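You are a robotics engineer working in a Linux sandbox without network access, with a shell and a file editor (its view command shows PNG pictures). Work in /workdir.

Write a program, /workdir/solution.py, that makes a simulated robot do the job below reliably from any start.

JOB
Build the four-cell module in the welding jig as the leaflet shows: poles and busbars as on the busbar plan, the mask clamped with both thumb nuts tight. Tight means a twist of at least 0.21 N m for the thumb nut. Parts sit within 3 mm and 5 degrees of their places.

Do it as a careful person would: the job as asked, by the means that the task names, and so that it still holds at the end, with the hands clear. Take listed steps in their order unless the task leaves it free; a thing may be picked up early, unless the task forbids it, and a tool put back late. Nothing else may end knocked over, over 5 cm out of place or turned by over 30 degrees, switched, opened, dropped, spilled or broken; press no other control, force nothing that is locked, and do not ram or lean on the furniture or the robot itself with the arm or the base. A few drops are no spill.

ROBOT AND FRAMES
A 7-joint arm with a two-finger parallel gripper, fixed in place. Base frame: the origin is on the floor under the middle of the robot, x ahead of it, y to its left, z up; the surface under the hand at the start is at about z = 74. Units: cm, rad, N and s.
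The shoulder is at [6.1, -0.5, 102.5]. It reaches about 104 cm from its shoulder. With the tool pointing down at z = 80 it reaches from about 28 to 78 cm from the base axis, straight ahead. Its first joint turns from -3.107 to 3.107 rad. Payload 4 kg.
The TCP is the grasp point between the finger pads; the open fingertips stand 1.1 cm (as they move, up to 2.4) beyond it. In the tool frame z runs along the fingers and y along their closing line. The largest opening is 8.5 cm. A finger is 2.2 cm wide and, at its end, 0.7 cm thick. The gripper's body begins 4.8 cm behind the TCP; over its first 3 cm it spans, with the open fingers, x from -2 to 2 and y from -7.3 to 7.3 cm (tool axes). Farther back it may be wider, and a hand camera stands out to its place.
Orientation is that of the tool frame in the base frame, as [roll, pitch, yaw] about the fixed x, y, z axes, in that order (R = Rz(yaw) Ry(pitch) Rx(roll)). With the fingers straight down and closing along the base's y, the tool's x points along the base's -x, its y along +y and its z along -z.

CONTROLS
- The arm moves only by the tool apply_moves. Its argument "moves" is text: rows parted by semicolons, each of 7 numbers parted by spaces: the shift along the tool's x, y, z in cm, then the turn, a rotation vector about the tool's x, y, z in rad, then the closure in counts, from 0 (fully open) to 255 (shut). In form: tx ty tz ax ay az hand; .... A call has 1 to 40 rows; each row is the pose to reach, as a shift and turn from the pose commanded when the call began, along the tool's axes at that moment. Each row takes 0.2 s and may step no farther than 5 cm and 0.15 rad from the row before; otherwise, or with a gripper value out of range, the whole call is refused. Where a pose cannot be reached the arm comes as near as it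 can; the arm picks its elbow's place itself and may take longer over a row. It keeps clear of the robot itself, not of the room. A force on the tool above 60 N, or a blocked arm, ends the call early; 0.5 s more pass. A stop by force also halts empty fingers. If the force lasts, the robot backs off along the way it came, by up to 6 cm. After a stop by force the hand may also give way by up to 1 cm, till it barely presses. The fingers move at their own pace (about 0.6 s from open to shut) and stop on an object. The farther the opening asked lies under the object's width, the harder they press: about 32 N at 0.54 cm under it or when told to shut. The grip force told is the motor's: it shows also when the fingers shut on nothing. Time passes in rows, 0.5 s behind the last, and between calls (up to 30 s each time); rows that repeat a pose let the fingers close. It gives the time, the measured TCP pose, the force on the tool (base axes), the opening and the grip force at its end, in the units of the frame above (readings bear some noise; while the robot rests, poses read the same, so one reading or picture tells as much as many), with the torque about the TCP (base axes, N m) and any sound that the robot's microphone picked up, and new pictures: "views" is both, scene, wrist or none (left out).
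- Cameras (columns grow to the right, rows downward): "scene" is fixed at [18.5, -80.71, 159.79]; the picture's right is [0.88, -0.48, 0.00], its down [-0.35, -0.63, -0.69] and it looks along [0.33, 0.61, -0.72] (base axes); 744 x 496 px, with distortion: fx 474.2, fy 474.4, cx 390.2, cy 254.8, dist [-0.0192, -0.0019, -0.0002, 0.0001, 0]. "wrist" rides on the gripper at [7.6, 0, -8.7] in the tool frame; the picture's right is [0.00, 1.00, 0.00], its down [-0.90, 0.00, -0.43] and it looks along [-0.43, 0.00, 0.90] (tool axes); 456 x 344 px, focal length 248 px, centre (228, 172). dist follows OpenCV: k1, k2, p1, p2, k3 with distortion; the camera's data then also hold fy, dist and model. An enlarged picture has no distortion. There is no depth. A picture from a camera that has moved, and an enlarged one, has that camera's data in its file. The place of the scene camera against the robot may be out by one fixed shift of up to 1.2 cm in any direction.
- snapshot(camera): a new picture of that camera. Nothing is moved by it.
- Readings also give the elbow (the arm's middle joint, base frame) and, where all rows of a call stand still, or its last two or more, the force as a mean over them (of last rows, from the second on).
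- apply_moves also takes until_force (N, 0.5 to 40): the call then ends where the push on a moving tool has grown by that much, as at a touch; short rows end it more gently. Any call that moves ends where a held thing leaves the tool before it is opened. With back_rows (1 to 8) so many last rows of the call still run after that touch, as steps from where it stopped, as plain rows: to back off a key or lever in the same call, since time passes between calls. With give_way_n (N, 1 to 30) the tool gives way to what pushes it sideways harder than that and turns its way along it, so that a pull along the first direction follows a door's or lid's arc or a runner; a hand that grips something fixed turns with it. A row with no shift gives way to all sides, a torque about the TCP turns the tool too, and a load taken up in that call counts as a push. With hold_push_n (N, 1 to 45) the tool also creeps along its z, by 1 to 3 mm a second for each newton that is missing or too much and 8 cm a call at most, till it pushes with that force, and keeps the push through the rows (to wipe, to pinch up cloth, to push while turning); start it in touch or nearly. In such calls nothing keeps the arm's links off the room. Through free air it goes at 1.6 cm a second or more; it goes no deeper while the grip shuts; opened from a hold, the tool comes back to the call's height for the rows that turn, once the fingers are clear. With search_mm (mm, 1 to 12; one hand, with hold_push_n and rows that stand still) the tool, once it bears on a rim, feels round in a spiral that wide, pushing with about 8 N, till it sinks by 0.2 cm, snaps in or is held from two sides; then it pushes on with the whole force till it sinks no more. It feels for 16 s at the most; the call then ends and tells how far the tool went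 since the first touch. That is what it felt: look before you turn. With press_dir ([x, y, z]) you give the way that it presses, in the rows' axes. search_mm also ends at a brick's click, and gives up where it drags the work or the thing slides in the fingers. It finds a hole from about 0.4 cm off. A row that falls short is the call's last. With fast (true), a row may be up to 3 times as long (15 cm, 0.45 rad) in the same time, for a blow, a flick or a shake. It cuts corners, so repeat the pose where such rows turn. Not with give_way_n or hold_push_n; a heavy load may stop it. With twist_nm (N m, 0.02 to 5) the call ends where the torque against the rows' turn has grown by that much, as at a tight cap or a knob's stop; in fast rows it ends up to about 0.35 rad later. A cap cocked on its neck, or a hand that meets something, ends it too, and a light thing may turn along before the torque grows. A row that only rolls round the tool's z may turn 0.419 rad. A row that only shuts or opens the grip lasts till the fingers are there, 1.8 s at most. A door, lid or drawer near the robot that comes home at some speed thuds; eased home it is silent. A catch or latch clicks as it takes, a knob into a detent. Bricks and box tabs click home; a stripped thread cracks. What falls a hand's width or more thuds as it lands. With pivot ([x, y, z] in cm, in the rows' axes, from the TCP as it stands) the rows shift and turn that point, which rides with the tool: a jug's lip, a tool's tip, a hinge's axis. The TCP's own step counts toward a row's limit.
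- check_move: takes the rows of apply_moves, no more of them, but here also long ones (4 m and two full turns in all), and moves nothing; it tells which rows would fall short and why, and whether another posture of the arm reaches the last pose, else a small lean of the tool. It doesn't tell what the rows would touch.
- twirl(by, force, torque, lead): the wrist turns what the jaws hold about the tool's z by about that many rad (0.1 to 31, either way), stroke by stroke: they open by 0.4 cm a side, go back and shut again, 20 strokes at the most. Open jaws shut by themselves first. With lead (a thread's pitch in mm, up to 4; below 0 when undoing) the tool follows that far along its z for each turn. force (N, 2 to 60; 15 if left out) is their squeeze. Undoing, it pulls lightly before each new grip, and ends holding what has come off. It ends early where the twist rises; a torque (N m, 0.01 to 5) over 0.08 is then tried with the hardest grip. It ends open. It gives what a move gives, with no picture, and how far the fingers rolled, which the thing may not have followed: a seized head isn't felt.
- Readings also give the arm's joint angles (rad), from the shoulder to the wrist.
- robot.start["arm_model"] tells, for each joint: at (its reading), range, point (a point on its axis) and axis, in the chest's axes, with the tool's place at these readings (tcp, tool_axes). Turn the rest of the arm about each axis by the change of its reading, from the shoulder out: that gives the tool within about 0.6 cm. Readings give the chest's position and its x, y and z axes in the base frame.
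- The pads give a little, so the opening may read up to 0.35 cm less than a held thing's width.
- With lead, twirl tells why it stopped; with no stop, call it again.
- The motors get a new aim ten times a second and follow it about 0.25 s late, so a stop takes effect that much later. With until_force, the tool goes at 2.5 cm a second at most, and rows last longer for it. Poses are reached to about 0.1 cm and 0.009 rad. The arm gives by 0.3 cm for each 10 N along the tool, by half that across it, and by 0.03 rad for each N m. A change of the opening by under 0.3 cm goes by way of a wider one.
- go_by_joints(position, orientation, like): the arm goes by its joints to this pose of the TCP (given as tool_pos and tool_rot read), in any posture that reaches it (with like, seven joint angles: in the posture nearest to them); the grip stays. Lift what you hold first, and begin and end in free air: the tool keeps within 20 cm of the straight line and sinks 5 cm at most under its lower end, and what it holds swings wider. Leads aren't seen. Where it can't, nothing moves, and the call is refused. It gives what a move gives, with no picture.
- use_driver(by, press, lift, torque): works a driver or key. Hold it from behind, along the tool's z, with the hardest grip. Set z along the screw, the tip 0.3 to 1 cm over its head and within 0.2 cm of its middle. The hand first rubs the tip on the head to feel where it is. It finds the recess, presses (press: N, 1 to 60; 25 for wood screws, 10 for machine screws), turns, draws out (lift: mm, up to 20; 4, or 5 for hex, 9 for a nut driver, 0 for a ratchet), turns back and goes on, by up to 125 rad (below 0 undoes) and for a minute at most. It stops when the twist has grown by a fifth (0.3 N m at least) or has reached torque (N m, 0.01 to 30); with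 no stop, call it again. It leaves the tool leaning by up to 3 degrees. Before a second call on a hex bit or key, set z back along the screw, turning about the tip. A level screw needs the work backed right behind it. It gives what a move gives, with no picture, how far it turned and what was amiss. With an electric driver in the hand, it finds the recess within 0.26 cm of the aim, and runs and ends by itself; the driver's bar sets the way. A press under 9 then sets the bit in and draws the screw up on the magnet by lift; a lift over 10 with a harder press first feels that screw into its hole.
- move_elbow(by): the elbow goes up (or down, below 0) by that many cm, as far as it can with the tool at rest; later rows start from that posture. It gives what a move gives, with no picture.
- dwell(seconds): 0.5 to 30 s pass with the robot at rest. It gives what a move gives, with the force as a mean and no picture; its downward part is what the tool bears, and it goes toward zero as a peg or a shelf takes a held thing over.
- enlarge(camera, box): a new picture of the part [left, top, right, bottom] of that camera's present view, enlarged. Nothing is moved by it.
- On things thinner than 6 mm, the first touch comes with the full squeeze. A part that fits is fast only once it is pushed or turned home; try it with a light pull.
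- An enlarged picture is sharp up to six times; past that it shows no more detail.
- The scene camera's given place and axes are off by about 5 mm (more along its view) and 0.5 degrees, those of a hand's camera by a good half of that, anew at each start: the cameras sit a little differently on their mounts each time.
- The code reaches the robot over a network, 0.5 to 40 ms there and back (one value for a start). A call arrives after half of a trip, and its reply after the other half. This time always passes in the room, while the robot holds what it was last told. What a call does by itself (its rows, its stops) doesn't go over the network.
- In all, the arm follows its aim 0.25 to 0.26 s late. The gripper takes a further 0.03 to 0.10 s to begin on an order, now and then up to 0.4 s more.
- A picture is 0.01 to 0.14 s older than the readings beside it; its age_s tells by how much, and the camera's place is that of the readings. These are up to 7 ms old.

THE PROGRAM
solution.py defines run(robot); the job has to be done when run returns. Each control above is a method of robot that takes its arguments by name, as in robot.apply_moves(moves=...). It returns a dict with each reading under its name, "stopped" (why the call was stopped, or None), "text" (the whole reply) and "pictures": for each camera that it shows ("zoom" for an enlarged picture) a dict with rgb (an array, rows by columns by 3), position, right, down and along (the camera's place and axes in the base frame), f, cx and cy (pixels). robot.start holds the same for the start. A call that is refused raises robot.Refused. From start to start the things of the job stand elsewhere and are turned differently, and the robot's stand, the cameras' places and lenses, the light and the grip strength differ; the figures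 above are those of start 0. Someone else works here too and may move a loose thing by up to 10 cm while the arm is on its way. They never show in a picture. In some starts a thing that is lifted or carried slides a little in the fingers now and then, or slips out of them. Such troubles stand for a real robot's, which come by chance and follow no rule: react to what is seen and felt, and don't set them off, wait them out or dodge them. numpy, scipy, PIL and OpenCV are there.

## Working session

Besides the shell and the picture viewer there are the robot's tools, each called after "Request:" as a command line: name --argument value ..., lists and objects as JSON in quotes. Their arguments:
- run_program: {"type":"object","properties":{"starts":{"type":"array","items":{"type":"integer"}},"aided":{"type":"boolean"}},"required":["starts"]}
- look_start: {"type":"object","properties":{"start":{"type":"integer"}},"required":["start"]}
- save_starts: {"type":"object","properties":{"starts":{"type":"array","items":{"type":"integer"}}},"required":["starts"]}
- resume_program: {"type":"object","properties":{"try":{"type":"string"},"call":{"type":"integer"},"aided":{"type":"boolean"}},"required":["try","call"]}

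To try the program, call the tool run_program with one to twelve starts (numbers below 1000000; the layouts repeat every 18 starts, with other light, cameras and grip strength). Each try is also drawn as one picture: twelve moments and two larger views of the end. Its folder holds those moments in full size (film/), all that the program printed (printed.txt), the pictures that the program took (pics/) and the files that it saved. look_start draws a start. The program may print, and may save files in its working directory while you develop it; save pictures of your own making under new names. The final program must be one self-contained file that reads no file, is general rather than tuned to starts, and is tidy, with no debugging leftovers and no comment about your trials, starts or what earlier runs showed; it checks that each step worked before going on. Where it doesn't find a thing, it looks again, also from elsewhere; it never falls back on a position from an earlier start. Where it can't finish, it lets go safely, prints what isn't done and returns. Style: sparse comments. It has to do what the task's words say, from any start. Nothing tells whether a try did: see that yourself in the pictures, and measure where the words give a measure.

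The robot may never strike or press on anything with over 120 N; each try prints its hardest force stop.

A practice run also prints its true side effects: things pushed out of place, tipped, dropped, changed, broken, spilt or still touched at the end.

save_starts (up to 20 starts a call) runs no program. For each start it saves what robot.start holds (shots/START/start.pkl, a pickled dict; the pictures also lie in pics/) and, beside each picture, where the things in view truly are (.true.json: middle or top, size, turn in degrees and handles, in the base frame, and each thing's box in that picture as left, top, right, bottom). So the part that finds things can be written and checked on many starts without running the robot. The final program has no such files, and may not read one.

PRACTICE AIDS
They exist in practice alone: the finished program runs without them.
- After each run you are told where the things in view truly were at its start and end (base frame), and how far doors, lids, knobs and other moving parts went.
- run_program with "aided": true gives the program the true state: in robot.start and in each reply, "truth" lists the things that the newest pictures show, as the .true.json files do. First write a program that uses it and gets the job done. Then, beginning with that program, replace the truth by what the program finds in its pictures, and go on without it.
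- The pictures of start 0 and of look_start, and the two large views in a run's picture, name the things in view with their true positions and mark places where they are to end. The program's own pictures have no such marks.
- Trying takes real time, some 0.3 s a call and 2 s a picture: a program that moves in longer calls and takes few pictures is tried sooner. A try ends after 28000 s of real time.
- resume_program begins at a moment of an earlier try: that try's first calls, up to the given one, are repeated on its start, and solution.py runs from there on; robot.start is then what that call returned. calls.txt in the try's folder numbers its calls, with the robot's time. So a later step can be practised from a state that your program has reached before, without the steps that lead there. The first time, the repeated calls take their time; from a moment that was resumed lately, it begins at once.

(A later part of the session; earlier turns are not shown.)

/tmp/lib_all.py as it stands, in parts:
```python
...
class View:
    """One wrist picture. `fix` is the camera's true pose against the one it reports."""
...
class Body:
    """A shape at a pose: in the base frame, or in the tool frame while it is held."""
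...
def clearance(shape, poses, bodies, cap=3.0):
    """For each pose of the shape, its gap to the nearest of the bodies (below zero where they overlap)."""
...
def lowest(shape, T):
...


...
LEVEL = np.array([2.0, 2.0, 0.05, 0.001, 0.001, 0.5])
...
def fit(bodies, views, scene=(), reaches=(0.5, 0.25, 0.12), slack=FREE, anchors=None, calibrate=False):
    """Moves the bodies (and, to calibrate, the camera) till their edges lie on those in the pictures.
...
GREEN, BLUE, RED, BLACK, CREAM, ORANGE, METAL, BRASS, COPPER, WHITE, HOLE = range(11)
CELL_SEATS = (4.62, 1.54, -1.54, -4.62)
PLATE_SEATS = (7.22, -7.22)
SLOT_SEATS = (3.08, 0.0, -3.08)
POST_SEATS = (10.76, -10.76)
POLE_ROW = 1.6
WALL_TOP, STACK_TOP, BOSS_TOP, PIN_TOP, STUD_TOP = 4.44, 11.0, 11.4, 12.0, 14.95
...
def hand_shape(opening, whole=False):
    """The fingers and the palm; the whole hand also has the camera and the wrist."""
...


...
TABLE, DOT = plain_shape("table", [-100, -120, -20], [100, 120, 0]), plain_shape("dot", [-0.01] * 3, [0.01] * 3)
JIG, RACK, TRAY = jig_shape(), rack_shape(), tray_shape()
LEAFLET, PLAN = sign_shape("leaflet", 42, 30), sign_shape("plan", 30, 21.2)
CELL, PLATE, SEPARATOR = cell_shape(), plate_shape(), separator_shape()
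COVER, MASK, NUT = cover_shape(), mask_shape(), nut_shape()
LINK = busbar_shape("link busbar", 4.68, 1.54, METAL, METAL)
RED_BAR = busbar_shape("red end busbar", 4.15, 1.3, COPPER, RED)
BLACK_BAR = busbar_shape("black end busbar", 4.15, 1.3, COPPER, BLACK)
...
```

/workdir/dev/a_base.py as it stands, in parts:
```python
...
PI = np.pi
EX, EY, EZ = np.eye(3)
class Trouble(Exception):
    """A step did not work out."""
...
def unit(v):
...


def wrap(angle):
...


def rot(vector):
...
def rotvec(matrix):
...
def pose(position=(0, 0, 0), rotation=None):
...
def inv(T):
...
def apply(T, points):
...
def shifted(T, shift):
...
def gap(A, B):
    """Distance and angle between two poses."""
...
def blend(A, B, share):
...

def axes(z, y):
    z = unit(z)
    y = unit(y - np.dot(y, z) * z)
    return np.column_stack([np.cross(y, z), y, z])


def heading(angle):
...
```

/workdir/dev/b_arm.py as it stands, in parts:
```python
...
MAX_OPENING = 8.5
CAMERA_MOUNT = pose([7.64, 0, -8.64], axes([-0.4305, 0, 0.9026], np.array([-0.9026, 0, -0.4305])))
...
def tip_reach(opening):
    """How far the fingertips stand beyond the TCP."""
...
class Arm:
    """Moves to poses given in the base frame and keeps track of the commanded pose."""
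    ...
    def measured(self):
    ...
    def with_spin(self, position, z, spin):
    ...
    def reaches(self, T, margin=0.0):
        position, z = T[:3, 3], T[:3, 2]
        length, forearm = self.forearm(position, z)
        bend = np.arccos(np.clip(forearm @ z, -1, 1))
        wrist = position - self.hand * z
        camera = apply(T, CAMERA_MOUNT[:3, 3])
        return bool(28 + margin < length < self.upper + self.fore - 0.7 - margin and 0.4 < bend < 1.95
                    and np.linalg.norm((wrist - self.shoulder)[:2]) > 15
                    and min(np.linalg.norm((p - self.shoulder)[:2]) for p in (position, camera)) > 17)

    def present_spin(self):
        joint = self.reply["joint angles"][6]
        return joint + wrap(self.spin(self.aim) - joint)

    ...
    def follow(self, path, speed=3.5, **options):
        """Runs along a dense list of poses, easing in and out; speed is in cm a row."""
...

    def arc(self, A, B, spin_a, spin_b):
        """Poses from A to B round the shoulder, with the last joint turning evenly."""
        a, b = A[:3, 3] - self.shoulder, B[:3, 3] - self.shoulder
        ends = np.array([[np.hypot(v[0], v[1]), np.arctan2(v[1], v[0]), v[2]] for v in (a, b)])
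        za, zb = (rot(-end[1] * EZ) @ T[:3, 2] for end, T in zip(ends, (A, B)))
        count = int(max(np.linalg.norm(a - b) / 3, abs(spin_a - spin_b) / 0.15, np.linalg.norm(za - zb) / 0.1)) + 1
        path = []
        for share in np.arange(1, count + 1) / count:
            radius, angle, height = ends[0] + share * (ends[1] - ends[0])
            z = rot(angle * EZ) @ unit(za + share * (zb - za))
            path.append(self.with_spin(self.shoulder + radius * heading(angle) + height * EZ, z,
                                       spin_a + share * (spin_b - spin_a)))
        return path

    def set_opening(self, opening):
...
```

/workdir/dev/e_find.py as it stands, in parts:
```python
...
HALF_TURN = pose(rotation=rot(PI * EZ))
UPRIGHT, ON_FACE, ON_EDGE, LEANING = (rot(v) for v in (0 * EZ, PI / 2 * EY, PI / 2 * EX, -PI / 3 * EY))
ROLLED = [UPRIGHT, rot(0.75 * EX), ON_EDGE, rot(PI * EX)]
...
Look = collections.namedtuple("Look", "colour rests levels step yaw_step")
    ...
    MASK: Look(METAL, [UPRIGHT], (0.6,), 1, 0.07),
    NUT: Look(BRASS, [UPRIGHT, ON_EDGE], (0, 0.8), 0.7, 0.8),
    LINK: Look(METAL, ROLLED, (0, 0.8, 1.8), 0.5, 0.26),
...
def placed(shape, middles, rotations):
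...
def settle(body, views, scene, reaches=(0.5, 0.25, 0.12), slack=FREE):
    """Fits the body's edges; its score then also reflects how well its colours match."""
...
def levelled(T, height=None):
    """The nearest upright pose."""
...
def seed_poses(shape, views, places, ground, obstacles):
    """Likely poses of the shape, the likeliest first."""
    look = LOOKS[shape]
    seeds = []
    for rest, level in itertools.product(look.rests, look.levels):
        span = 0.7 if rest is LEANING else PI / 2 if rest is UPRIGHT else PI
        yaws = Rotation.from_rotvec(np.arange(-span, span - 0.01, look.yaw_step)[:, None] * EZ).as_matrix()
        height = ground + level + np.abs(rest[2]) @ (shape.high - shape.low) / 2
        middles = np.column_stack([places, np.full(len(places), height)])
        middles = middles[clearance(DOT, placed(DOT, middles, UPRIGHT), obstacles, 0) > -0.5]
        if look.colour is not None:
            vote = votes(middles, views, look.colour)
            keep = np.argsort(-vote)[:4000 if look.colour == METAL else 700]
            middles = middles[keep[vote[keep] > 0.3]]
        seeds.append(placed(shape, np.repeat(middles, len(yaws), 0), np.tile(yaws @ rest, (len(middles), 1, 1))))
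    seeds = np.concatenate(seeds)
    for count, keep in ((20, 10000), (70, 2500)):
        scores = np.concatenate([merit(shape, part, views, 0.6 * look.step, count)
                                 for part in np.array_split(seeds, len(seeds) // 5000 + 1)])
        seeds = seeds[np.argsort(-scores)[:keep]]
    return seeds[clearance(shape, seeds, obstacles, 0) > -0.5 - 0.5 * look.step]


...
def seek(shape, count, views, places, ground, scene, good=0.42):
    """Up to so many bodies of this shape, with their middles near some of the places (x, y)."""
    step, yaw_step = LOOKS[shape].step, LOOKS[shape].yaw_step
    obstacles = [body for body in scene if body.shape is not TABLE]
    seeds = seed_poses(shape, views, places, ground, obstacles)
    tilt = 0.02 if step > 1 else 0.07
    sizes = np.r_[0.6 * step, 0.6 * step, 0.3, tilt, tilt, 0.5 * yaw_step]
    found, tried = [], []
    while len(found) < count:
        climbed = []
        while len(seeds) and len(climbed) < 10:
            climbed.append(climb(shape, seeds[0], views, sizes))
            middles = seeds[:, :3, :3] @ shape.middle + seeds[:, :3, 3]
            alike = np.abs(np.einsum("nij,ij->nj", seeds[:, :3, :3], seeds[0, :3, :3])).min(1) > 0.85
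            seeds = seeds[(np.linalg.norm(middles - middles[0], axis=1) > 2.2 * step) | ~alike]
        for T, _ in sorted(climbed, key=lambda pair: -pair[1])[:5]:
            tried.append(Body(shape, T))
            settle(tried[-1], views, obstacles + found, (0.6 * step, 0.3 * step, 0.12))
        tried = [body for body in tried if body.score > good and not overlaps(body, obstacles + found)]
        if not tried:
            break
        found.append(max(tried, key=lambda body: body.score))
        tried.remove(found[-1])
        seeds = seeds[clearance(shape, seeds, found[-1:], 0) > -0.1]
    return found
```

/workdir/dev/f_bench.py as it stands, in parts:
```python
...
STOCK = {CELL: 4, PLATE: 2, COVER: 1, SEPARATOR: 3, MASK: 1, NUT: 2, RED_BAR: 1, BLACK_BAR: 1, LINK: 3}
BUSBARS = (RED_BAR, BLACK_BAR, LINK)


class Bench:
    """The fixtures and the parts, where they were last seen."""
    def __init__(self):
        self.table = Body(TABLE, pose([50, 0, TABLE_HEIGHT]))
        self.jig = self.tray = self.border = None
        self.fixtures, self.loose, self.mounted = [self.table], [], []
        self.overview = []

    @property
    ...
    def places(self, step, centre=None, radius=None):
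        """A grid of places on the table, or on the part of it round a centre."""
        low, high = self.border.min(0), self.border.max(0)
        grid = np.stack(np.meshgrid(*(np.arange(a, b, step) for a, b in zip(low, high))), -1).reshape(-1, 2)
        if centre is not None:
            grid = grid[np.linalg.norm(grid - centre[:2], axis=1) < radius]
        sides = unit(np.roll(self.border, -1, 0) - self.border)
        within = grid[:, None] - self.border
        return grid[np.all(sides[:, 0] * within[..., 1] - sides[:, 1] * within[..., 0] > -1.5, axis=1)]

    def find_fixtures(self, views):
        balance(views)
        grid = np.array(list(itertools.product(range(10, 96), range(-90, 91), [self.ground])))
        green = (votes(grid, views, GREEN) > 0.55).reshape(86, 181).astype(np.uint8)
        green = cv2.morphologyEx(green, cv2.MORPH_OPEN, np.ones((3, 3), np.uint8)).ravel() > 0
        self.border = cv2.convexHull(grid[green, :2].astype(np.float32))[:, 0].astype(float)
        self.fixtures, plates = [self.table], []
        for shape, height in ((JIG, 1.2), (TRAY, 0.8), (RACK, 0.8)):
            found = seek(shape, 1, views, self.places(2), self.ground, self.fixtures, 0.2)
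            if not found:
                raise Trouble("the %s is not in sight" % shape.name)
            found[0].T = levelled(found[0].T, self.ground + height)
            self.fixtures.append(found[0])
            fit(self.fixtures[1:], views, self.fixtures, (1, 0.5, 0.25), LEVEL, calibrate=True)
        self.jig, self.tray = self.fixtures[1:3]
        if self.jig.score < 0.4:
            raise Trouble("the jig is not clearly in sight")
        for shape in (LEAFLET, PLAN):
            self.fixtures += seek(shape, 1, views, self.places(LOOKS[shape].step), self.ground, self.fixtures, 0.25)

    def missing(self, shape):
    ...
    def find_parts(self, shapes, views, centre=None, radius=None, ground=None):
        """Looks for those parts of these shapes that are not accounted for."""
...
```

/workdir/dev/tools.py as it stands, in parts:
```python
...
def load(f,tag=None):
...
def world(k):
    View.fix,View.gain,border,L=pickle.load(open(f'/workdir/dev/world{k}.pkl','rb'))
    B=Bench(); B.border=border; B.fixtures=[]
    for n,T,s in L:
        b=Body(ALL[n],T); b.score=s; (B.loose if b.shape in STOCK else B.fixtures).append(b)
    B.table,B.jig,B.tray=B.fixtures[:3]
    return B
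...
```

View /tmp/a.png

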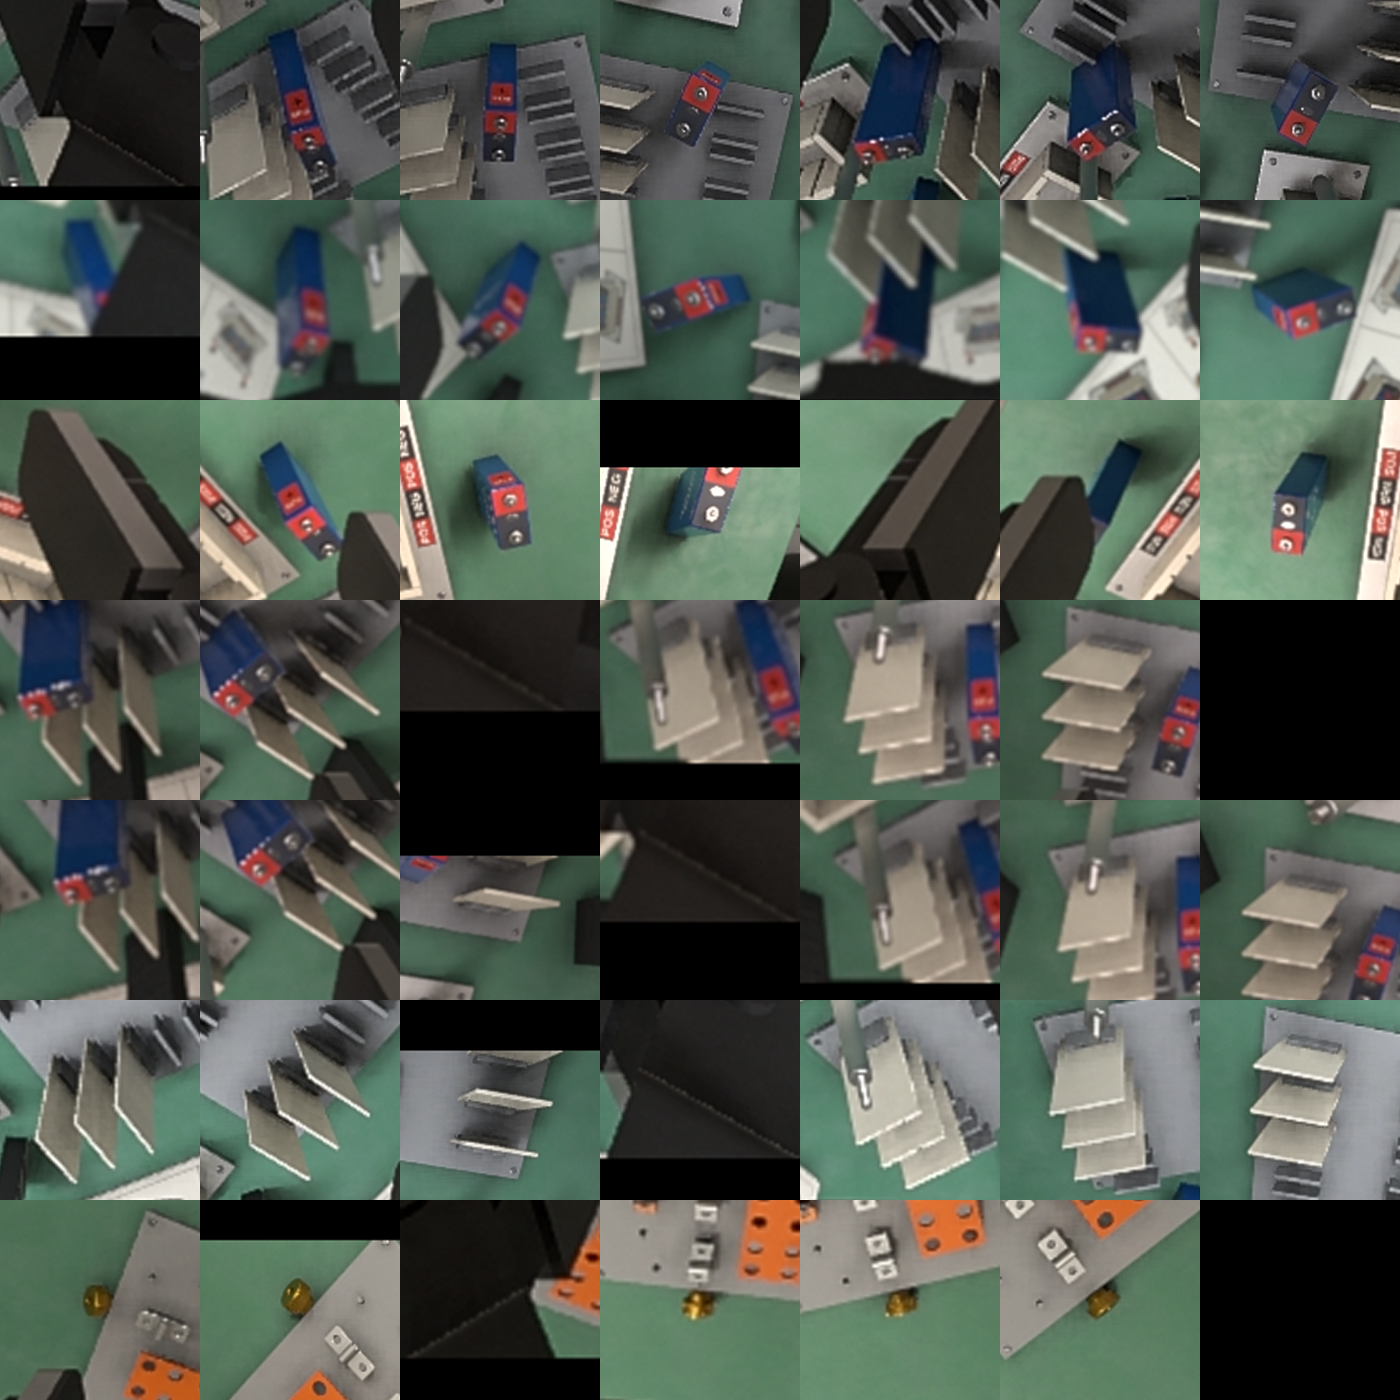

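```bash
cd /workdir/dev; python - <<'E'
s=open('e_find.py').read()
s=s.replace("middles = middles[keep[vote[keep] > 0.3]]","middles = middles[keep[vote[keep] > (0.1 if look.colour == BLUE else 0.3)]]")
s=s.replace('''        if not tried:
            break
''','''        if not tried:
            return found and found + seek(shape, count - len(found), views, places, ground, scene + found, good)
''')
s=s.replace("NUT: Look(BRASS, [UPRIGHT, ON_EDGE], (0, 0.8), 0.7, 0.8)","NUT: Look(BRASS, ROLLED[:3], (0, 0.8), 0.7, 0.5)")
open('e_find.py','w').write(s)

s=open('f_bench.py').read()
a=s.index("        self.fixtures, plates"); b=s.index("        for shape in (LEAFLET")
s=s[:a]+'''        found = seek(JIG, 1, views, self.places(2), self.ground, [], 0.2)
        if not found:
            raise Trouble("the jig is not in sight")
        self.jig = Body(JIG, levelled(found[0].T, self.ground + 1.2))
        fit([self.jig], views, (), (1, 0.5, 0.25), LEVEL, calibrate=True)
        self.tray, self.rack = (Body(shape, self.jig.T @ pose(place)) for shape, place in BESIDE_JIG.items())
        self.fixtures = [self.table, self.jig, self.tray, self.rack]
        for body in (self.tray, self.rack):
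            fit([body], views, self.fixtures, (1.5, 0.7, 0.3), LEVEL)
            if body.score < 0.4:
                for found in seek(body.shape, 1, views, self.places(2), self.ground, self.scene(body), 0.3):
                    body.T = levelled(found.T, self.ground + 0.8)
        fit(self.fixtures[1:], views, self.fixtures, (0.5, 0.25), LEVEL, calibrate=True)
        if self.jig.score < 0.4:
            raise Trouble("the jig is not clearly in sight")
'''+s[b:]
s=s.replace("self.jig = self.tray = self.border = None","self.jig = self.tray = self.rack = self.border = None")
s=s.replace("BUSBARS = (RED_BAR, BLACK_BAR, LINK)\n","BUSBARS = (RED_BAR, BLACK_BAR, LINK)\nBESIDE_JIG = {TRAY: (-3.5, -30.5, -0.4), RACK: (-2.5, 30, -0.4)}\n")
s=s.replace("        self.overview = []\n","")
s=s.replace('''        return grid[np.all(sides''','''        grid, within = (v[np.linalg.norm(grid, axis=1) < 95] for v in (grid, within))
        return grid[np.all(sides''')
open('f_bench.py','w').write(s)

s=open('b_arm.py').read()
s=s.replace('''    def arc(self, A, B, spin_a, spin_b):
        """Poses from A to B round the shoulder, with the last joint turning evenly."""''','''    def arc(self, A, B, spin_a, spin_b, bow=(0, 0)):
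        """Poses from A to B round the shoulder, the last joint turning evenly; bow bends them outward and up."""''')
s=s.replace('''            radius, angle, height = ends[0] + share * (ends[1] - ends[0])
''','''            bend = np.sin(PI * share) ** 0.7 * np.array([bow[0], 0, bow[1]])
            radius, angle, height = ends[0] + share * (ends[1] - ends[0]) + bend
''')
s=s.replace("return bool(28 + margin < length","return bool(25.5 + margin < length")
s=s.replace('''    def present_spin(self):''','''    def allows(self, T, margin=0.0):
        return self.reaches(T, margin) and abs(self.spin(T)) < 2.85

    def outward(self, position):
        return unit((position - self.shoulder) * [1, 1, 0])

    def present_spin(self):''')
open('b_arm.py','w').write(s)
s=open('a_base.py').read()
s=s.replace('''def axes(z, y):''','''def dense(path, step=1.0):
    """The poses of a path with others between them."""
    poses = [path[0]]
    for A, B in zip(path, path[1:]):
        distance, angle = gap(A, B)
        count = int(max(distance, angle * 12) / step) + 1
        poses += [blend(A, B, (i + 1) / count) for i in range(count)]
    return np.array(poses)


def backed(T, distance):
    return shifted(T, -distance * T[:3, 2])


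def lean(T):
    """The angle between a tool pose and straight down."""
    return np.arccos(np.clip(-T[..., 2, 2], -1, 1))


def axes(z, y):''')
open('a_base.py','w').write(s)
E
cat > g_move.py <<'E'


# ---------------------------------------------------------------- moving about and looking

CRUISE = 19.0


class Dropped(Trouble):
    """The part has left the fingers."""


class Mover:
    """Takes the hand across the table, clear of what stands there, and keeps the bench up to date."""

    def __init__(self, robot):
        self.robot, self.arm, self.bench = robot, Arm(robot), Bench()
        self.held = None

    def room(self, poses, opening, held=None, but=None):
        """The gap that the hand and what it holds leave at each of the poses."""
        scene = self.bench.scene(but)
        gaps = clearance(hand_shape(opening, True), poses, scene)
        return gaps if held is None else np.minimum(gaps, clearance(held.shape, poses @ held.T, scene))

    def way_up(self, T, opening, held=None, but=None):
        """A path from T to the height at which the hand crosses the table, or None."""
        low = lowest(hand_shape(opening, True), T)
        if held is not None:
            low = min(low, lowest(held.shape, T @ held.T))
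        rise = self.bench.ground + CRUISE - low
        if rise <= 0:
            return [T]
        inward = -self.arm.outward(T[:3, 3])
        ways = [[rise * EZ]] + [[min(first, rise) * EZ, rise * EZ + back * inward]
                                for back in (4, 8, 13, 18) for first in (12, 7, 3, 0.5)]
        ways.insert(5, [rise * T[:3, 2] / min(T[2, 2], -0.5)])
        best, best_gap = None, -0.15
        for way in ways:
            path = [T] + [shifted(T, shift) for shift in way]
            if all(self.arm.reaches(P) for P in path[1:]):
                poses = dense(path)
                gaps = self.room(poses, opening, held, but)
                wanted = np.minimum(gaps[0] + 0.08 * np.arange(len(poses)), 1.2)
                if np.all(gaps >= wanted - 0.05):
                    return path
                if gaps.min() - min(gaps[0], 0.3) > best_gap:
                    best, best_gap = path, gaps.min() - min(gaps[0], 0.3)
        return best

    def go(self, path, speed=3.5, **options):
        """Follows a path; anything but the touch that was asked for is trouble."""
        done = self.arm.follow(path, speed, **options)
        if self.held is not None and self.arm.width < 0.6 * self.held.width - 0.1:
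            raise Dropped("the %s slipped out of the fingers" % self.held.shape.name)
        if not done and not options:
            raise Trouble("the arm was stopped: %s" % (self.arm.reply["stopped"] or "out of reach"))
        return done

    def travel(self, T):
        arm, opening = self.arm, self.arm.width
        up, down = (self.way_up(P, opening, self.held) for P in (arm.aim, T))
        if down is None:
            raise Trouble("there is no free way to the place")
        up = up or [arm.aim, backed(arm.aim, 10)]
        spin = arm.present_spin()
        spin += wrap(arm.spin(up[-1]) - spin)
        routes = []
        for bow in ((0, 0), (0, 4), (-6, 2), (-6, 8), (6, 4), (-14, 6), (-14, 14)):
            path = arm.arc(up[-1], down[-1], spin, arm.spin(down[-1]), bow)
            merit_ = min(self.room(np.array(path), opening, self.held).min(), 1.8)
            routes.append((merit_ - 2 * (not all(arm.reaches(P) for P in path[:-1])), path))
            if routes[-1][0] >= 1.8:
                break
        merit_, path = max(routes, key=lambda route: round(route[0], 1))
        if merit_ < -1.7:
            raise Trouble("there is no free way across the table")
        self.go(up[1:] + path + down[-2::-1])

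    def picture(self, target=None, radius=None):
        """The wrist camera's whole view, or the part of it round a point."""
        if target is None:
            return View(self.robot.snapshot(camera="wrist")["pictures"]["wrist"], self.arm.width)
        whole = self.robot.start["pictures"]["wrist"]
        size = np.array(whole["rgb"].shape[1::-1])
        local = apply(inv(self.arm.measured() @ CAMERA_MOUNT @ View.fix), target)
        half = np.clip(radius / local[2] * whole["f"] / size[1], 1 / 12, 0.5) * size
        centre = np.clip(local[:2] / local[2] * whole["f"] + size / 2, half, size - half)
        box = np.round(np.r_[centre - half, centre + half]).astype(int).tolist()
        return View(self.robot.enlarge(camera="wrist", box=box)["pictures"]["zoom"], self.arm.width)

    def viewpoint(self, target, distance, spin, slant=(0, 0)):
        """A tool pose from which the camera looks at the target; slant leans the tool outward and to the left."""
        out = self.arm.outward(target)
        for farther, more in itertools.product((0, 5, 10), (0, 0.2, -0.2, 0.4, 0.6)):
            z = unit(-EZ + (slant[0] + more) * out + slant[1] * np.cross(EZ, out))
            T = self.arm.with_spin(target - 18 * z, z, spin)
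            T = shifted(T, target - apply(T @ CAMERA_MOUNT, (distance + farther) * unit([0, -0.12, 1])))
            if self.arm.allows(T, 0.5) and self.room(T[None], MAX_OPENING)[0] > 2.5 and self.way_up(T, MAX_OPENING):
                return T
        return None

    def look_round(self, target, distance, stations, shots):
        """Pictures from several sides; a station is (spin, slant) and a shot is (point, radius)."""
        if abs(stations[0][0] - self.arm.present_spin()) > abs(stations[-1][0] - self.arm.present_spin()):
            stations = stations[::-1]
        views = []
        for spin, slant in stations:
            T = self.viewpoint(target, distance, spin, slant)
            if T is not None:
                self.travel(T)
                self.arm.rest()
                views += [self.picture(*shot) for shot in shots]
        return views

    def survey(self, radius=46, turn=0.0):
        """Pictures of the whole table, in two sweeps that look opposite ways."""
        arm = self.arm
        sweeps = [[(angle, PI / 2 + turn) for angle in (1.05, 0.6, 0.15, -0.3, -0.75)],
                  [(angle, -PI / 2 + turn) for angle in (-1.15, -0.7, -0.25, 0.2, 0.65)]]
        views = []
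        for angle, spin in sum(sweeps[::-1] if arm.present_spin() < 0 else sweeps, []):
            position = arm.shoulder * [1, 1, 0] + radius * heading(angle) + (self.bench.ground + 39) * EZ
            self.travel(arm.with_spin(position, -EZ, spin))
            views.append(self.picture())
        return views

    def calibrate(self, overview):
        """Fixes the jig's place and the camera's seat on the hand from close views of the jig."""
        bench = self.bench
        middle = apply(bench.jig.T, [-0.5, 0, 4])
        stations = [(-2.2, (0.3, 0)), (-1.3, (0, 0.4)), (-0.4, (-0.15, -0.3)), (0.4, (0.45, 0)), (1.3, (0, -0.4)),
                    (2.2, (0, 0.25))]
        views = self.look_round(middle, 29, stations, [(middle, 12)])
        fit([bench.jig, bench.tray, bench.rack], views + overview, bench.scene(), (0.4, 0.2, 0.12, 0.1),
            LEVEL + [0, 0, 0.3, 0, 0, 0], calibrate=True)
        bench.table.T[2, 3] = bench.jig.T[2, 3] - 1.2

    def look_for_busbars(self, centre, radius, ground=None):
        middle = np.r_[centre[:2], (ground or self.bench.ground) + 1.5]
        stations = [(-1.4, (0, 0)), (0.1, (0.25, 0)), (1.5, (0, 0))]
        views = self.look_round(middle, 27, stations, [(middle, radius)])
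        self.bench.find_parts(BUSBARS, views, middle, radius, ground)

    def take_stock(self):
        bench = self.bench
        self.arm.set_opening(MAX_OPENING)
        views = self.survey()
        bench.find_fixtures(views)
        bench.find_parts([CELL, PLATE], views)
        self.calibrate(views)
        bench.find_parts([SEPARATOR], views, bench.rack.middle, 13)
        bench.find_parts([COVER, SEPARATOR, MASK, NUT], views)
        self.look_for_busbars(apply(bench.tray.T, [-6.5, 0, 0]), 13)
E
cat > h_handle.py <<'E'


# ---------------------------------------------------------------- gripping

Grip = collections.namedtuple("Grip", "T width")
Pick = collections.namedtuple("Pick", "grip opening run merit")

# The grip in which a part is fitted: the fingertips' height on it, the closing direction and the width.
FITTING = {CELL: (8.4, EY, 5.4), PLATE: (8.4, EY, 6.2), SEPARATOR: (7.6, EX, 0.3), COVER: (-0.15, EY, 5.4),
           MASK: (0.9, EY, 5.4), NUT: (0.3, EY, 2.72), LINK: (0.08, EY, 1.8), RED_BAR: (0.08, EY, 1.8),
           BLACK_BAR: (0.08, EY, 1.8)}


def make_grip(tip, approach, closing, width):
    return Grip(pose(tip - tip_reach(width) * approach, axes(approach, closing)), width)


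def fitting_grips(shape):
    height, closing, width = FITTING[shape]
    turns = np.arange(0, 2 * PI - 0.01, PI / 12 if shape is NUT else PI)
    shifts = (0, 1.5, -1.5, 3, -3) if shape in (COVER, MASK) else (0,)
    return [make_grip(np.array([x, 0, height]), -EZ, rot(turn * EZ) @ closing, width) for turn in turns for x in shifts]


def turning_grips(shape):
    """Grips from all sides, for a part that has to be set down anew before it can be fitted."""
    size = shape.high - shape.low
    if shape is NUT:
        holds = [(heading(angle), size[0], 0.84) for angle in np.arange(0, PI, PI / 12)] + [(EZ, size[2], 0.84)]
    elif shape in BUSBARS:
        holds = [(EX, size[0], 0.1), (EY, size[1], 0.45)]
    elif shape in (COVER, MASK):
        holds = [(EY, size[1], shape.high[2] - 0.25)]
    else:
        holds = [(axis, axis @ size, height) for axis in (EX, EY) for height in (8.6, 7.0, 5.5)]
    grips = []
    for (closing, width, height), side, beyond in itertools.product(holds, (1, -1), (1.2, 0.7, 0.3, 0.0)):
        for angle in np.arange(0, 2 * PI - 0.01, PI / 16):
            approach = rot(angle * closing) @ (EX if closing[2] else -EZ)
            grips.append(make_grip(height * EZ + beyond * approach, approach, side * closing, width))
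    return grips


class Handler(Mover):
    """Picks parts up and sets them down."""

    def picks(self, body, grips):
        """The grips that can be taken on the body where it is, the best first."""
        grips = [grip for grip in grips if lean(body.T @ grip.T) < 1.1 and self.arm.allows(body.T @ grip.T, 0.3)]
        picks = []
        for grip in grips:
            T = body.T @ grip.T
            shut = hand_shape(grip.width + 0.1, True)
            if self.room(T[None], grip.width, but=body)[0] < -0.08 or clearance(shut, T, [body])[0] < 0:
                continue
            depth = tip_reach(grip.width) - lowest(body.shape, inv(grip.T))
            run = min(depth, 4.5) + 1.2
            poses = np.array([backed(T, d) for d in np.arange(0.25, run + 0.5, 0.75)])
            options = []
            for spare in (2.2, 1.5, 1.0, 0.6):
                opening = min(grip.width + spare, MAX_OPENING)
                gap_ = self.room(poses, opening, but=body).min()
                options.append((min(gap_, (opening - grip.width) / 2), opening))
            gap_, opening = max(options, key=lambda option: round(option[0], 1))
            if gap_ > 0.05 and self.arm.reaches(poses[-1]):
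                off_centre = np.linalg.norm((apply(inv(grip.T), body.shape.middle))[:2])
                bite = min(depth, 2.5)
                merit_ = 2 * min(gap_, 0.7) + 0.5 * bite - 0.12 * off_centre - 0.1 * abs(self.arm.spin(T)) - lean(T) ** 2
                picks.append(Pick(grip, opening, run, merit_))
        return sorted(picks, key=lambda pick: -pick.merit)

    def feasible(self, body, pick):
        T = body.T @ pick.grip.T
        return (self.way_up(backed(T, pick.run), pick.opening) is not None
                and self.way_up(T, pick.grip.width, Body(body.shape, inv(pick.grip.T)), body) is not None)

    def free_spots(self, body):
        """Bare places on the table within easy reach, the roomiest first."""
        bench = self.bench
        places = bench.places(3.0)
        places = places[[cv2.pointPolygonTest(bench.border.astype(np.float32), tuple(p), True) > 7 for p in places]]
        reach = np.linalg.norm(places - self.arm.shoulder[:2], axis=1)
        points = np.column_stack([places, np.full(len(places), bench.ground + 0.4)])
        others = [other for other in bench.scene(body) if other is not bench.table]
        free = clearance(DOT, placed(DOT, points, UPRIGHT), others, 12)
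        score = free - 0.25 * np.abs(reach - 48) - 0.03 * np.linalg.norm(points - body.middle, axis=1)
        score[(free < 4) | (reach > 66) | (reach < 28)] = -np.inf
        spots = []
        while len(spots) < 6 and np.isfinite(score.max()):
            spots.append(points[np.argmax(score)] - 0.4 * EZ)
            score[np.linalg.norm(points - spots[-1], axis=1) < 8] = -np.inf
        return spots

    def resting_place(self, body, grip, rest, spots):
        """A pose on the table in which the part can be left from this grip, or None."""
        held = Body(body.shape, inv(grip.T))
        if lean(pose(rotation=rest) @ grip.T) > 1.1:
            return None
        options = []
        for rank, spot in enumerate(spots):
            for yaw in np.arange(0, 2 * PI, PI / 8):
                P = placed(body.shape, spot[None], rot(yaw * EZ) @ rest)[0]
                P[2, 3] += spot[2] - lowest(body.shape, P)
                T = P @ grip.T
                if self.arm.allows(T, 2):
                    out = self.arm.outward(spot)
                    options.append((0.25 * rank + 0.2 * abs(self.arm.spin(T)) + out @ (P[:3, 2] - T[:3, 2]), P))
        opening = min(grip.width + 1.5, MAX_OPENING)
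        for _, P in sorted(options, key=lambda option: option[0]):
            T = P @ grip.T
            poses = np.array([backed(T, d) for d in (0, 1.5, 3, 5)])
            others = [other for other in self.bench.scene(body) if other is not self.bench.table]
            if (self.room(T[None], grip.width, but=body)[0] > 0.05
                    and clearance(hand_shape(opening, True), poses, others).min() > 1.5
                    and clearance(body.shape, P, others)[0] > 2.5 and self.way_up(T, grip.width, held, body)):
                return P
        return None

    def plan(self, body, seats):
        """How to take the body: the pick, and the seat or else the resting place that it is carried to."""
        options = []
        for pick in self.picks(body, fitting_grips(body.shape)):
            for seat in seats(pick.grip):
                options.append((pick.merit + self.seat_merit(seat @ pick.grip.T), pick, seat))
        for _, pick, seat in sorted(options, key=lambda option: -option[0]):
            if self.arm.allows(seat @ pick.grip.T) and self.feasible(body, pick):
                return pick, seat, True
        picks, spots = self.picks(body, turning_grips(body.shape)), self.free_spots(body)
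        for rest in (UPRIGHT, ON_FACE, ON_FACE.T, ON_EDGE, ON_EDGE.T):
            if rest[2, 0] and body.shape not in (CELL, PLATE, SEPARATOR):
                continue
            ranked = sorted(picks, key=lambda pick: lean(pose(rotation=rest) @ pick.grip.T) ** 2 - pick.merit)
            for pick in ranked[:60]:
                place = self.resting_place(body, pick.grip, rest, spots)
                if place is not None and self.feasible(body, pick):
                    return pick, place, False
        raise Trouble("the %s cannot be gripped where it is" % body.shape.name)

    def seat_merit(self, T):
        """The camera sees most from the side of the jig's middle, and the wrist should stay off its stop."""
        toward = (self.bench.jig.T[:3, 3] - T[:3, 3]) @ T[:3, 0]
        return np.clip(0.1 * toward, -0.6, 0.6) - 2 * max(abs(self.arm.spin(T)) - 2.0, 0)

    def confirm(self, body, views):
        """Refits the body to fresh views; tells whether it is still there."""
        fresh = Body(body.shape, body.T.copy())
        settle(fresh, views, self.bench.scene(body), (0.5, 0.25, 0.12), np.array([0.5, 0.5, 0.12, 0.025, 0.025, 0.1]))
        if fresh.score < 0.42:
            return False
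        body.T, body.score = fresh.T, fresh.score
        return True

    def take(self, body, seats):
        """Looks closely at the body, grips it and lifts it. Returns where it is to go and whether that is its seat."""
        arm = self.arm
        pick = self.plan(body, seats)[0]
        T = backed(body.T @ pick.grip.T, pick.run)
        far = [P for P in (backed(T, d) for d in (11, 8, 5, 2)) if arm.reaches(P) and self.way_up(P, MAX_OPENING)
               and self.room(P[None], MAX_OPENING)[0] > 1]
        self.travel(far[0] if far else self.way_up(T, pick.opening)[-1])
        arm.rest()
        views = [self.picture(body.middle, body.shape.radius + 1.5)]
        if not self.confirm(body, views):
            raise Trouble("the %s is no longer where it was" % body.shape.name)
        pick, goal, final = self.plan(body, seats)
        arm.set_opening(pick.opening)
        self.approach(backed(body.T @ pick.grip.T, pick.run))
        arm.rest()
        views.append(self.picture(body.middle, body.shape.radius + 0.5))
        if not self.confirm(body, views[1:]) or not self.confirm(body, views):
            raise Trouble("the %s is no longer where it was" % body.shape.name)
        T = self.corrected(body.T @ pick.grip.T, views[-1])
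        if not self.go([backed(T, pick.run - 0.3), T], 0.5, until_force=8):
            self.go([backed(arm.aim, pick.run)], 1.0)
            raise Trouble("the fingers met something beside the %s" % body.shape.name)
        arm.set_opening(0)
        if abs(arm.width + 0.12 - pick.grip.width) > 0.4:
            width = arm.width
            arm.set_opening(pick.opening)
            self.go([backed(arm.aim, pick.run)], 1.0)
            raise Trouble("the grip on the %s is %.1f cm wide" % (body.shape.name, width))
        self.bench.loose.remove(body)
        self.held = Body(body.shape, inv(pick.grip.T), True)
        self.held.width = pick.grip.width
        self.go([shifted(arm.aim, 2.6 * EZ)], 0.7)
        return goal, final

    def approach(self, T):
        """Goes straight to a pose nearby if that way is free."""
        poses = dense([self.arm.aim, T])
        gaps = self.room(poses, self.arm.width, self.held)
        turn = abs(self.arm.spin(T) - self.arm.present_spin())
        if gap(poses[0], T)[0] < 20 and turn < 0.8 and gaps.min() > min(gaps[0], gaps[-1], 1) - 0.1:
            self.go([T], 2.5)
        else:
            self.travel(T)

    def corrected(self, T, view):
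        """The pose to ask for so that the tool gets to T, given how it stands in this view."""
        return T @ inv(view.tool) @ self.arm.aim

    def measure_hold(self):
        """Finds the part's pose between the fingers."""
        held = self.held
        self.arm.rest()
        view = self.picture(apply(self.arm.aim @ held.T, held.shape.middle), min(held.shape.radius, 9) + 0.6)
        slack = np.array([0.3, 0.03, 0.15, 0.004, 0.1, 0.004])
        fit([held], [view], self.bench.scene(), (0.5, 0.25, 0.1), slack)
        if held.score < 0.4:
            raise Trouble("the %s is not seen in the fingers" % held.shape.name)
        return view

    def let_go(self, run=4.0):
        """Opens the fingers and backs away from the part, which is returned as it then stands."""
        arm, held = self.arm, self.held
        body = Body(held.shape, arm.measured() @ held.T)
        poses = np.array([backed(arm.aim, d) for d in (0.3, 1, 2, 3)])
        openings = [min(held.width + spare, MAX_OPENING) for spare in (1.6, 1.1, 0.7)]
        self.held = None
        arm.set_opening(max(openings, key=lambda opening: round(min(self.room(poses, opening).min(), 0.2), 2)))
        self.go([backed(arm.aim, run)], 0.8)
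        return body

    def set_down(self, place):
        self.travel(shifted(place, 4 * EZ) @ inv(self.held.T))
        view = self.measure_hold()
        T = self.corrected(place @ inv(self.held.T), view)
        if self.go([shifted(T, 0.9 * EZ)], 0.5, until_force=8):
            self.go([shifted(T, -0.4 * EZ)], 0.12, until_force=3)
        self.bench.loose.append(self.let_go(5))
E
cat > i_job.py <<'E'


# ---------------------------------------------------------------- the job

# Heights above its seat at which a part enters something narrow.
GATES = {PLATE: (WALL_TOP,), SEPARATOR: (WALL_TOP,), CELL: (STACK_TOP, 9.8, WALL_TOP), COVER: (1.0, 0.4),
         LINK: (0.6,), RED_BAR: (0.6,), BLACK_BAR: (0.6,), MASK: (2.1, 0.45), NUT: (1.5,)}
QUARTER = rot(PI / 2 * EZ)
MASK_SEAT = BOSS_TOP + 0.15

# The module in the order of the leaflet, in the jig's frame: x to the back, y to the left.
STEPS = (
    [(PLATE, pose([0, y, 0], QUARTER)) for y in PLATE_SEATS]
    + [(SEPARATOR, pose([0, y, 0], QUARTER)) for y in SLOT_SEATS]
    + [(CELL, pose([0, y, 0], QUARTER.T if k % 2 else QUARTER)) for k, y in enumerate(CELL_SEATS)]
    + [(COVER, pose([0, 0, STACK_TOP], QUARTER))]
    + [(LINK, pose([x * POLE_ROW, y, BOSS_TOP], QUARTER)) for x, y in zip((1, -1, 1), SLOT_SEATS)]
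    + [(shape, pose([-POLE_ROW, y, BOSS_TOP], QUARTER)) for shape, y in ((RED_BAR, 5.92), (BLACK_BAR, -5.92))]
    + [(MASK, pose([0, 0, MASK_SEAT], QUARTER))]
    + [(NUT, pose([0, y, MASK_SEAT + 1.9])) for y in POST_SEATS]
)


class Builder(Handler):
    """Fits the parts one after the other."""

    def seats(self, shape, seat):
        """The poses that count as the seat, for a given grip."""
        seat = self.bench.jig.T @ seat
        if shape is NUT:
            return lambda grip: [seat @ pose(rotation=rot(angle * EZ)) for angle in np.arange(0, 2 * PI, PI / 6)]
        return lambda grip: [seat] if shape is CELL else [seat, seat @ HALF_TURN]

    def fetch(self, shape, seat):
        """Ends with such a part in the grip that it is fitted in; returns its seat."""
        for _ in range(4):
            bodies = [body for body in self.bench.loose if body.shape is shape]
            if not bodies:
                raise Trouble("no %s is in sight" % shape.name)
            body = min(bodies, key=lambda body: np.linalg.norm(body.middle - self.arm.shoulder) - 50 * body.T[2, 2])
            goal, final = self.take(body, self.seats(shape, seat))
            if final:
                return goal
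            self.set_down(goal)
        raise Trouble("the %s could not be set upright" % shape.name)

    def align(self, goal, rounds=3):
        """Brings the held part to a pose close by, checking in pictures."""
        for _ in range(rounds):
            view = self.measure_hold()
            now = view.tool @ self.held.T
            corners = np.array([self.held.shape.low, self.held.shape.high * [1, 1, 0]])
            if np.abs(apply(now, corners) - apply(goal, corners))[:, :2].max() < 0.035:
                break
            self.go([self.corrected(goal @ inv(self.held.T), view)], 0.5)

    def height(self, seat):
        return (self.arm.measured() @ self.held.T)[2, 3] - seat[2, 3]

    def insert(self, seat):
        arm, shape = self.arm, self.held.shape
        gates = GATES[shape]
        self.travel(shifted(seat, (gates[0] + 3) * EZ) @ inv(self.held.T))
        view = self.measure_hold()
        self.go([self.corrected(shifted(seat, (gates[0] + 0.4) * EZ) @ inv(self.held.T), view)], 1.0)
        self.align(shifted(seat, (gates[0] + 0.4) * EZ))
        for gate in gates:
            for attempt in range(6):
                if self.height(seat) > gate + 0.6:
                    self.go([shifted(arm.aim, (gate + 0.35 - self.height(seat)) * EZ)], 0.5, until_force=8)
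                if self.go([shifted(arm.aim, (max(gate - 0.45, 0.15) - self.height(seat)) * EZ)], 0.12, until_force=4):
                    break
                self.go([shifted(arm.aim, (gate + 0.35 - self.height(seat)) * EZ)], 0.5)
                self.align(shifted(seat, (gate + 0.35) * EZ), 2)
            else:
                raise Trouble("the %s does not go in" % shape.name)
        if self.height(seat) > 0.6:
            self.go([shifted(arm.aim, (0.35 - self.height(seat)) * EZ)], 0.5, until_force=10)
        self.go([shifted(arm.aim, (-0.3 - self.height(seat)) * EZ)], 0.12, until_force=5)

    def screw_on(self, seat):
        arm = self.arm
        self.travel(shifted(seat, 4.5 * EZ) @ inv(self.held.T))
        view = self.measure_hold()
        self.go([self.corrected(shifted(seat, 1.9 * EZ) @ inv(self.held.T), view)], 1.0)
        self.align(shifted(seat, 1.9 * EZ))
        self.go([shifted(arm.aim, -1.5 * EZ)], 0.1, until_force=4)
        for _ in range(4):
            reply = arm.run("twirl", by=31, force=15, torque=0.3, lead=1.25)
            if reply["stopped"]:
                break

    def build(self):
        self.take_stock()
        for shape, seat in STEPS:
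            seat = self.fetch(shape, seat)
            if shape is NUT:
                self.screw_on(seat)
            else:
                self.insert(seat)
            body = self.let_go()
            body.T = seat
            self.bench.mounted.append(body)
            self.picture()


def run(robot):
    Builder(robot).build()
E
cat > x_dev.py <<'E'


# ================= development tracing (not part of the final program)
import time as _time, pickle as _pickle, traceback as _tb
np.set_printoptions(suppress=True, precision=2, linewidth=200)
_log = open("trace.txt", "w")
_st = dict(n=0, pic=0, depth=0, t=0.0)
def LOG(*a):
    print("%6.1f #%d" % (_st["t"], _st["n"]), " " * _st["depth"], *a, file=_log, flush=True)
def _p(T):
    return "%s r%s" % (T[:3, 3], np.round(np.degrees(rotvec(T[:3, :3])), 1))
class _Robot:
    def __init__(s, r): s.r, s.start, s.Refused = r, r.start, r.Refused
    def __getattr__(s, name):
        def call(**k):
            _st["n"] += 1
            r = getattr(s.r, name)(**k)
            _st["t"] = r.get("t", _st["t"])
            if name in ("snapshot", "enlarge"):
                _st["pic"] += 1
            else:
                opts = {a: b for a, b in k.items() if a != "moves"}
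                if r.get("stopped") or "sound" in r["text"] or "reach" in r["text"] or name not in ("apply_moves", "dwell") or (opts and name != "dwell"):
                    txt = r["text"] if name not in ("apply_moves", "dwell") or (r.get("stopped") and not opts) or "reach" in r["text"] or "sound" in r["text"] else (r["stopped"] or "")[:50]
                    txt = " | ".join(l for l in txt.split("\n") if not l.startswith(("t:", "tool_", "ft_", "moment", "width", "grasp_f", "joint an", "elbow", "chest")))
                    LOG(name, opts, np.array(r.get("tool_pos", 0)), "F", np.array(r.get("ft_force", 0)), "w", r.get("width"), txt)
            return r
        return call
_views = []
def _wrap(cls, name, after=None, quiet=False):
    old = getattr(cls, name)
    def new(self, *a, **k):
        if not quiet: LOG(name, *[x.shape.name + _p(x.T) if isinstance(x, Body) else x.name if isinstance(x, Shape) else "" for x in a])
        _st["depth"] += not quiet
        t = _time.process_time()
        try:
            r = old(self, *a, **k)
        except Trouble as e:
            if not getattr(e, "seen", 0): LOG("TROUBLE", name, e); e.seen = 1
            raise
        finally:
            _st["depth"] -= not quiet
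        if after: after(self, r, *a)
        if quiet and _time.process_time() - t > 4: LOG(name, "cpu %.0f" % (_time.process_time() - t))
        return r
    setattr(cls, name, new)
def _b(b): return (b.shape.name, b.T.copy(), b.held, b.score, getattr(b, "width", 0))
def _state(m):
    B = m.bench
    return dict(fix=View.fix, gain=View.gain, border=B.border, fixtures=[_b(b) for b in B.fixtures], loose=[_b(b) for b in B.loose],
                mounted=[_b(b) for b in B.mounted], held=m.held and _b(m.held), aim=m.arm.aim, grip=m.arm.grip)
def _keep(m, v, *a):
    c = v.reported
    _views.append(dict(n=_st["n"], pic=dict(rgb=cv2.imencode(".png", v.rgb)[1].tobytes(), f=v.f, cx=v.centre[0] + .5, cy=v.centre[1] + .5, position=c[:3, 3], along=c[:3, 2], down=c[:3, 1]), width=v.opening, state=_state(m)))
_states = {}
def _mark(m, *a): _states[_st["n"]] = _state(m)
_wrap(Mover, "picture", _keep, True)
def _stock(m, r):
    LOG("fix", _p(View.fix), "ground", m.bench.ground)
    for b in m.bench.scene(): LOG("  ", b.shape.name, _p(b.T), "%.2f" % b.score)
_wrap(Mover, "take_stock", _stock)
_wrap(Bench, "find_parts", lambda B, r, shapes, *a: LOG("find", [(s.name, B.missing(s)) for s in shapes]), True)
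_wrap(Handler, "plan", lambda m, r, body, *a: LOG("plan final", r[2], "open %.1f run %.1f lean %.2f spin %.2f merit %.2f" % (r[0].opening, r[0].run, lean(body.T @ r[0].grip.T), m.arm.spin(body.T @ r[0].grip.T), r[0].merit), "to", _p(r[1])), True)
_wrap(Handler, "confirm", lambda m, r, body, *a: LOG("confirm", r, _p(body.T), "%.2f" % body.score), True)
def _hold(m, v, *a):
    P = inv(m.bench.jig.T) @ v.tool @ m.held.T
    LOG("hold", m.held.T[:3, 3], "pitch %.1f" % np.degrees(np.arctan2(m.held.T[0, 2], -m.held.T[2, 2])), "%.2f" % m.held.score, "jig", P[:3, 3], "up", np.degrees(P[:2, 2]), "yaw %.1f" % np.degrees(np.arctan2(P[1, 0], P[0, 0])), "w", m.arm.width, "F", m.arm.force)
_wrap(Handler, "measure_hold", _hold, True)
for _n in ("take", "set_down"): _wrap(Handler, _n, _mark)
_wrap(Handler, "let_go", lambda m, b, *a: LOG("left at", _p(inv(m.bench.jig.T) @ b.T)), True)
for _n in ("insert", "screw_on"): _wrap(Builder, _n, _mark)
_fetch = Builder.fetch
def _f(m, *a):
    _mark(m); LOG("STEP", len(m.bench.mounted)); return _fetch(m, *a)
Builder.fetch = _f
_run = run
def run(robot):
    t = _time.time()
    try:
        _run(_Robot(robot))
    except Exception:
        LOG(_tb.format_exc()); print(_tb.format_exc()[-300:])
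    finally:
        LOG("END real %.0f cpu %.0f" % (_time.time() - t, _time.process_time()))
        _pickle.dump(dict(views=_views, states=_states), open("trace.pkl", "wb"))
E
cat > make.sh <<'E'
#!/bin/sh
cd /workdir/dev; cat [a-w]_*.py "$@" > ../solution.py; python -m py_compile ../solution.py; wc -l ../solution.py
E
chmod +x make.sh; ./make.sh x_dev.py
sed -i 's/B.table,B.jig,B.tray=B.fixtures\[:3\]/B.table,B.jig,B.tray,B.rack=B.fixtures[:4]/' tools.py
cat > /tmp/t.py <<'E'
import sys,time; sys.path.insert(0,'/workdir/dev')
from tools import *
class R: pass
for k in map(int,sys.argv[1:]):
    r=R(); r.start=pickle.load(open(f'/workdir/shots/{k}/start.pkl','rb'))
    m=Builder(r); m.bench=world(k)
    for b in m.bench.loose:
        seat=[s for sh,s in STEPS if sh is b.shape][0]; t=time.time()
        try:
            p,g,f=m.plan(b,m.seats(b.shape,seat)); T=b.T@p.grip.T
            if not f or p.merit<1.5: print(k,b.shape.name,b.middle.round(0),f,'open %.1f/%.1f lean %.2f/%.2f merit %.2f'%(p.opening,p.grip.width,lean(T),lean(g@p.grip.T),p.merit),'' if f else g[:3,3].round(0),g[2,2].round(1),'%.1fs'%(time.time()-t))
        except Trouble as e: print(k,b.middle,e)
E
python /tmp/t.py 0 2 3 4 6 8 9 10 16
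```

```text
1706 ../solution.py
0 end plate [77. 26. 80.] False open 4.6/2.4 lean 0.21/0.20 merit 2.54 [46. 47. 74.] 1.0 4.4s
0 end plate [79. 14. 80.] False open 8.4/6.2 lean 0.20/0.20 merit 2.51 [46. 47. 74.] 1.0 4.0s
2 mask [ 33. -13.  75.] False open 7.6/5.4 lean 0.20/0.20 merit 2.57 [30. 46. 74.] 1.0 0.5s
2 thumb nut [ 27. -38.  75.] False open 4.9/2.7 lean 0.04/0.00 merit 1.54 [30. 46. 74.] 1.0 3.3s
2 thumb nut [ 25. -29.  75.] False open 4.2/2.7 lean 0.14/0.20 merit 2.05 [30. 46. 74.] 1.0 2.6s
3 end plate [36. 22. 75.] False open 8.4/6.2 lean 0.79/0.79 merit 1.98 [40. 36. 74.] 1.0 2.5s
3 cover [ 55. -46.  76.] True open 6.9/5.4 lean 0.02/0.00 merit 0.27  1.0 0.2s
3 mask [ 62. -46.  76.] True open 7.6/5.4 lean 0.04/0.00 merit 0.95  1.0 0.1s
4 cell [46. 34. 75.] False open 7.6/5.4 lean 0.01/0.00 merit 2.54 [40. 42. 75.] 0.0 2.3s
4 thumb nut [ 42. -63.  75.] False open 4.9/2.7 lean 0.18/0.20 merit 2.00 [62. -6. 74.] 1.0 2.5s
6 cell [51. 42. 75.] False open 7.6/5.4 lean 0.04/0.00 merit 2.57 [46. 48. 75.] 0.0 1.1s
6 end plate [70. 31. 80.] False open 8.4/6.2 lean 0.21/0.20 merit 2.57 [40. 46. 74.] 1.0 4.2s
6 end plate [62. 44. 75.] False open 8.4/6.2 lean 0.20/0.20 merit 2.46 [46. 48. 75.] 0.0 1.8s
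8 end plate [76. 20. 80.] False open 8.4/6.2 lean 0.22/0.20 merit 2.58 [45. 51. 74.] 1.0 0.9s
8 mask [ 72. -32.  75.] False open 7.6/5.4 lean 0.64/0.59 merit 2.07 [45. 51. 74.] 1.0 0.5s
8 thumb nut [ 53. -48.  75.] True open 4.9/2.7 lean 0.10/0.00 merit 1.45  1.0 0.1s
9 [85.956 31.19  78.545] the separator cannot be gripped where it is
9 [ 68.843 -25.226  75.409] the mask cannot be gripped where it is
9 [ 74.28  -44.004  74.679] the thumb nut cannot be gripped where it is
10 cell [51.  6. 76.] False open 7.6/5.4 lean 0.18/0.20 merit 2.50 [50. 51. 75.] 0.0 3.2s
10 end plate [76. 16. 80.] False open 4.6/2.4 lean 0.22/0.20 merit 2.54 [46. 47. 74.] 1.0 5.3s
10 mask [ 73. -35.  75.] False open 7.6/5.4 lean 0.36/0.39 merit 2.39 [46. 47. 74.] 1.0 0.7s
10 thumb nut [ 57. -58.  75.] False open 4.9/2.7 lean 0.29/0.39 merit 1.95 [46. 47. 74.] 1.0 1.5s
16 cell [77. 35. 75.] False open 7.6/5.4 lean 0.39/0.39 merit 2.32 [ 49. -13.  75.] 0.0 1.5s
16 end plate [43. 47. 75.] False open 8.4/6.2 lean 0.79/0.79 merit 1.90 [45. 51. 74.] 1.0 2.6s
16 cover [ 60. -31.  76.] True open 6.9/5.4 lean 0.01/0.00 merit 0.77  1.0 0.2s
16 mask [ 67. -31.  76.] True open 6.4/5.4 lean 0.03/0.00 merit 1.39  1.0 0.2s
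16 thumb nut [ 74. -21.  75.] True open 3.3/2.7 lean 0.08/0.00 merit 1.14  1.0 0.2s
16 thumb nut [ 42. -26.  75.] False open 4.9/2.7 lean 0.05/0.00 merit 1.51 [45. -9. 74.] 1.0 3.8s
```

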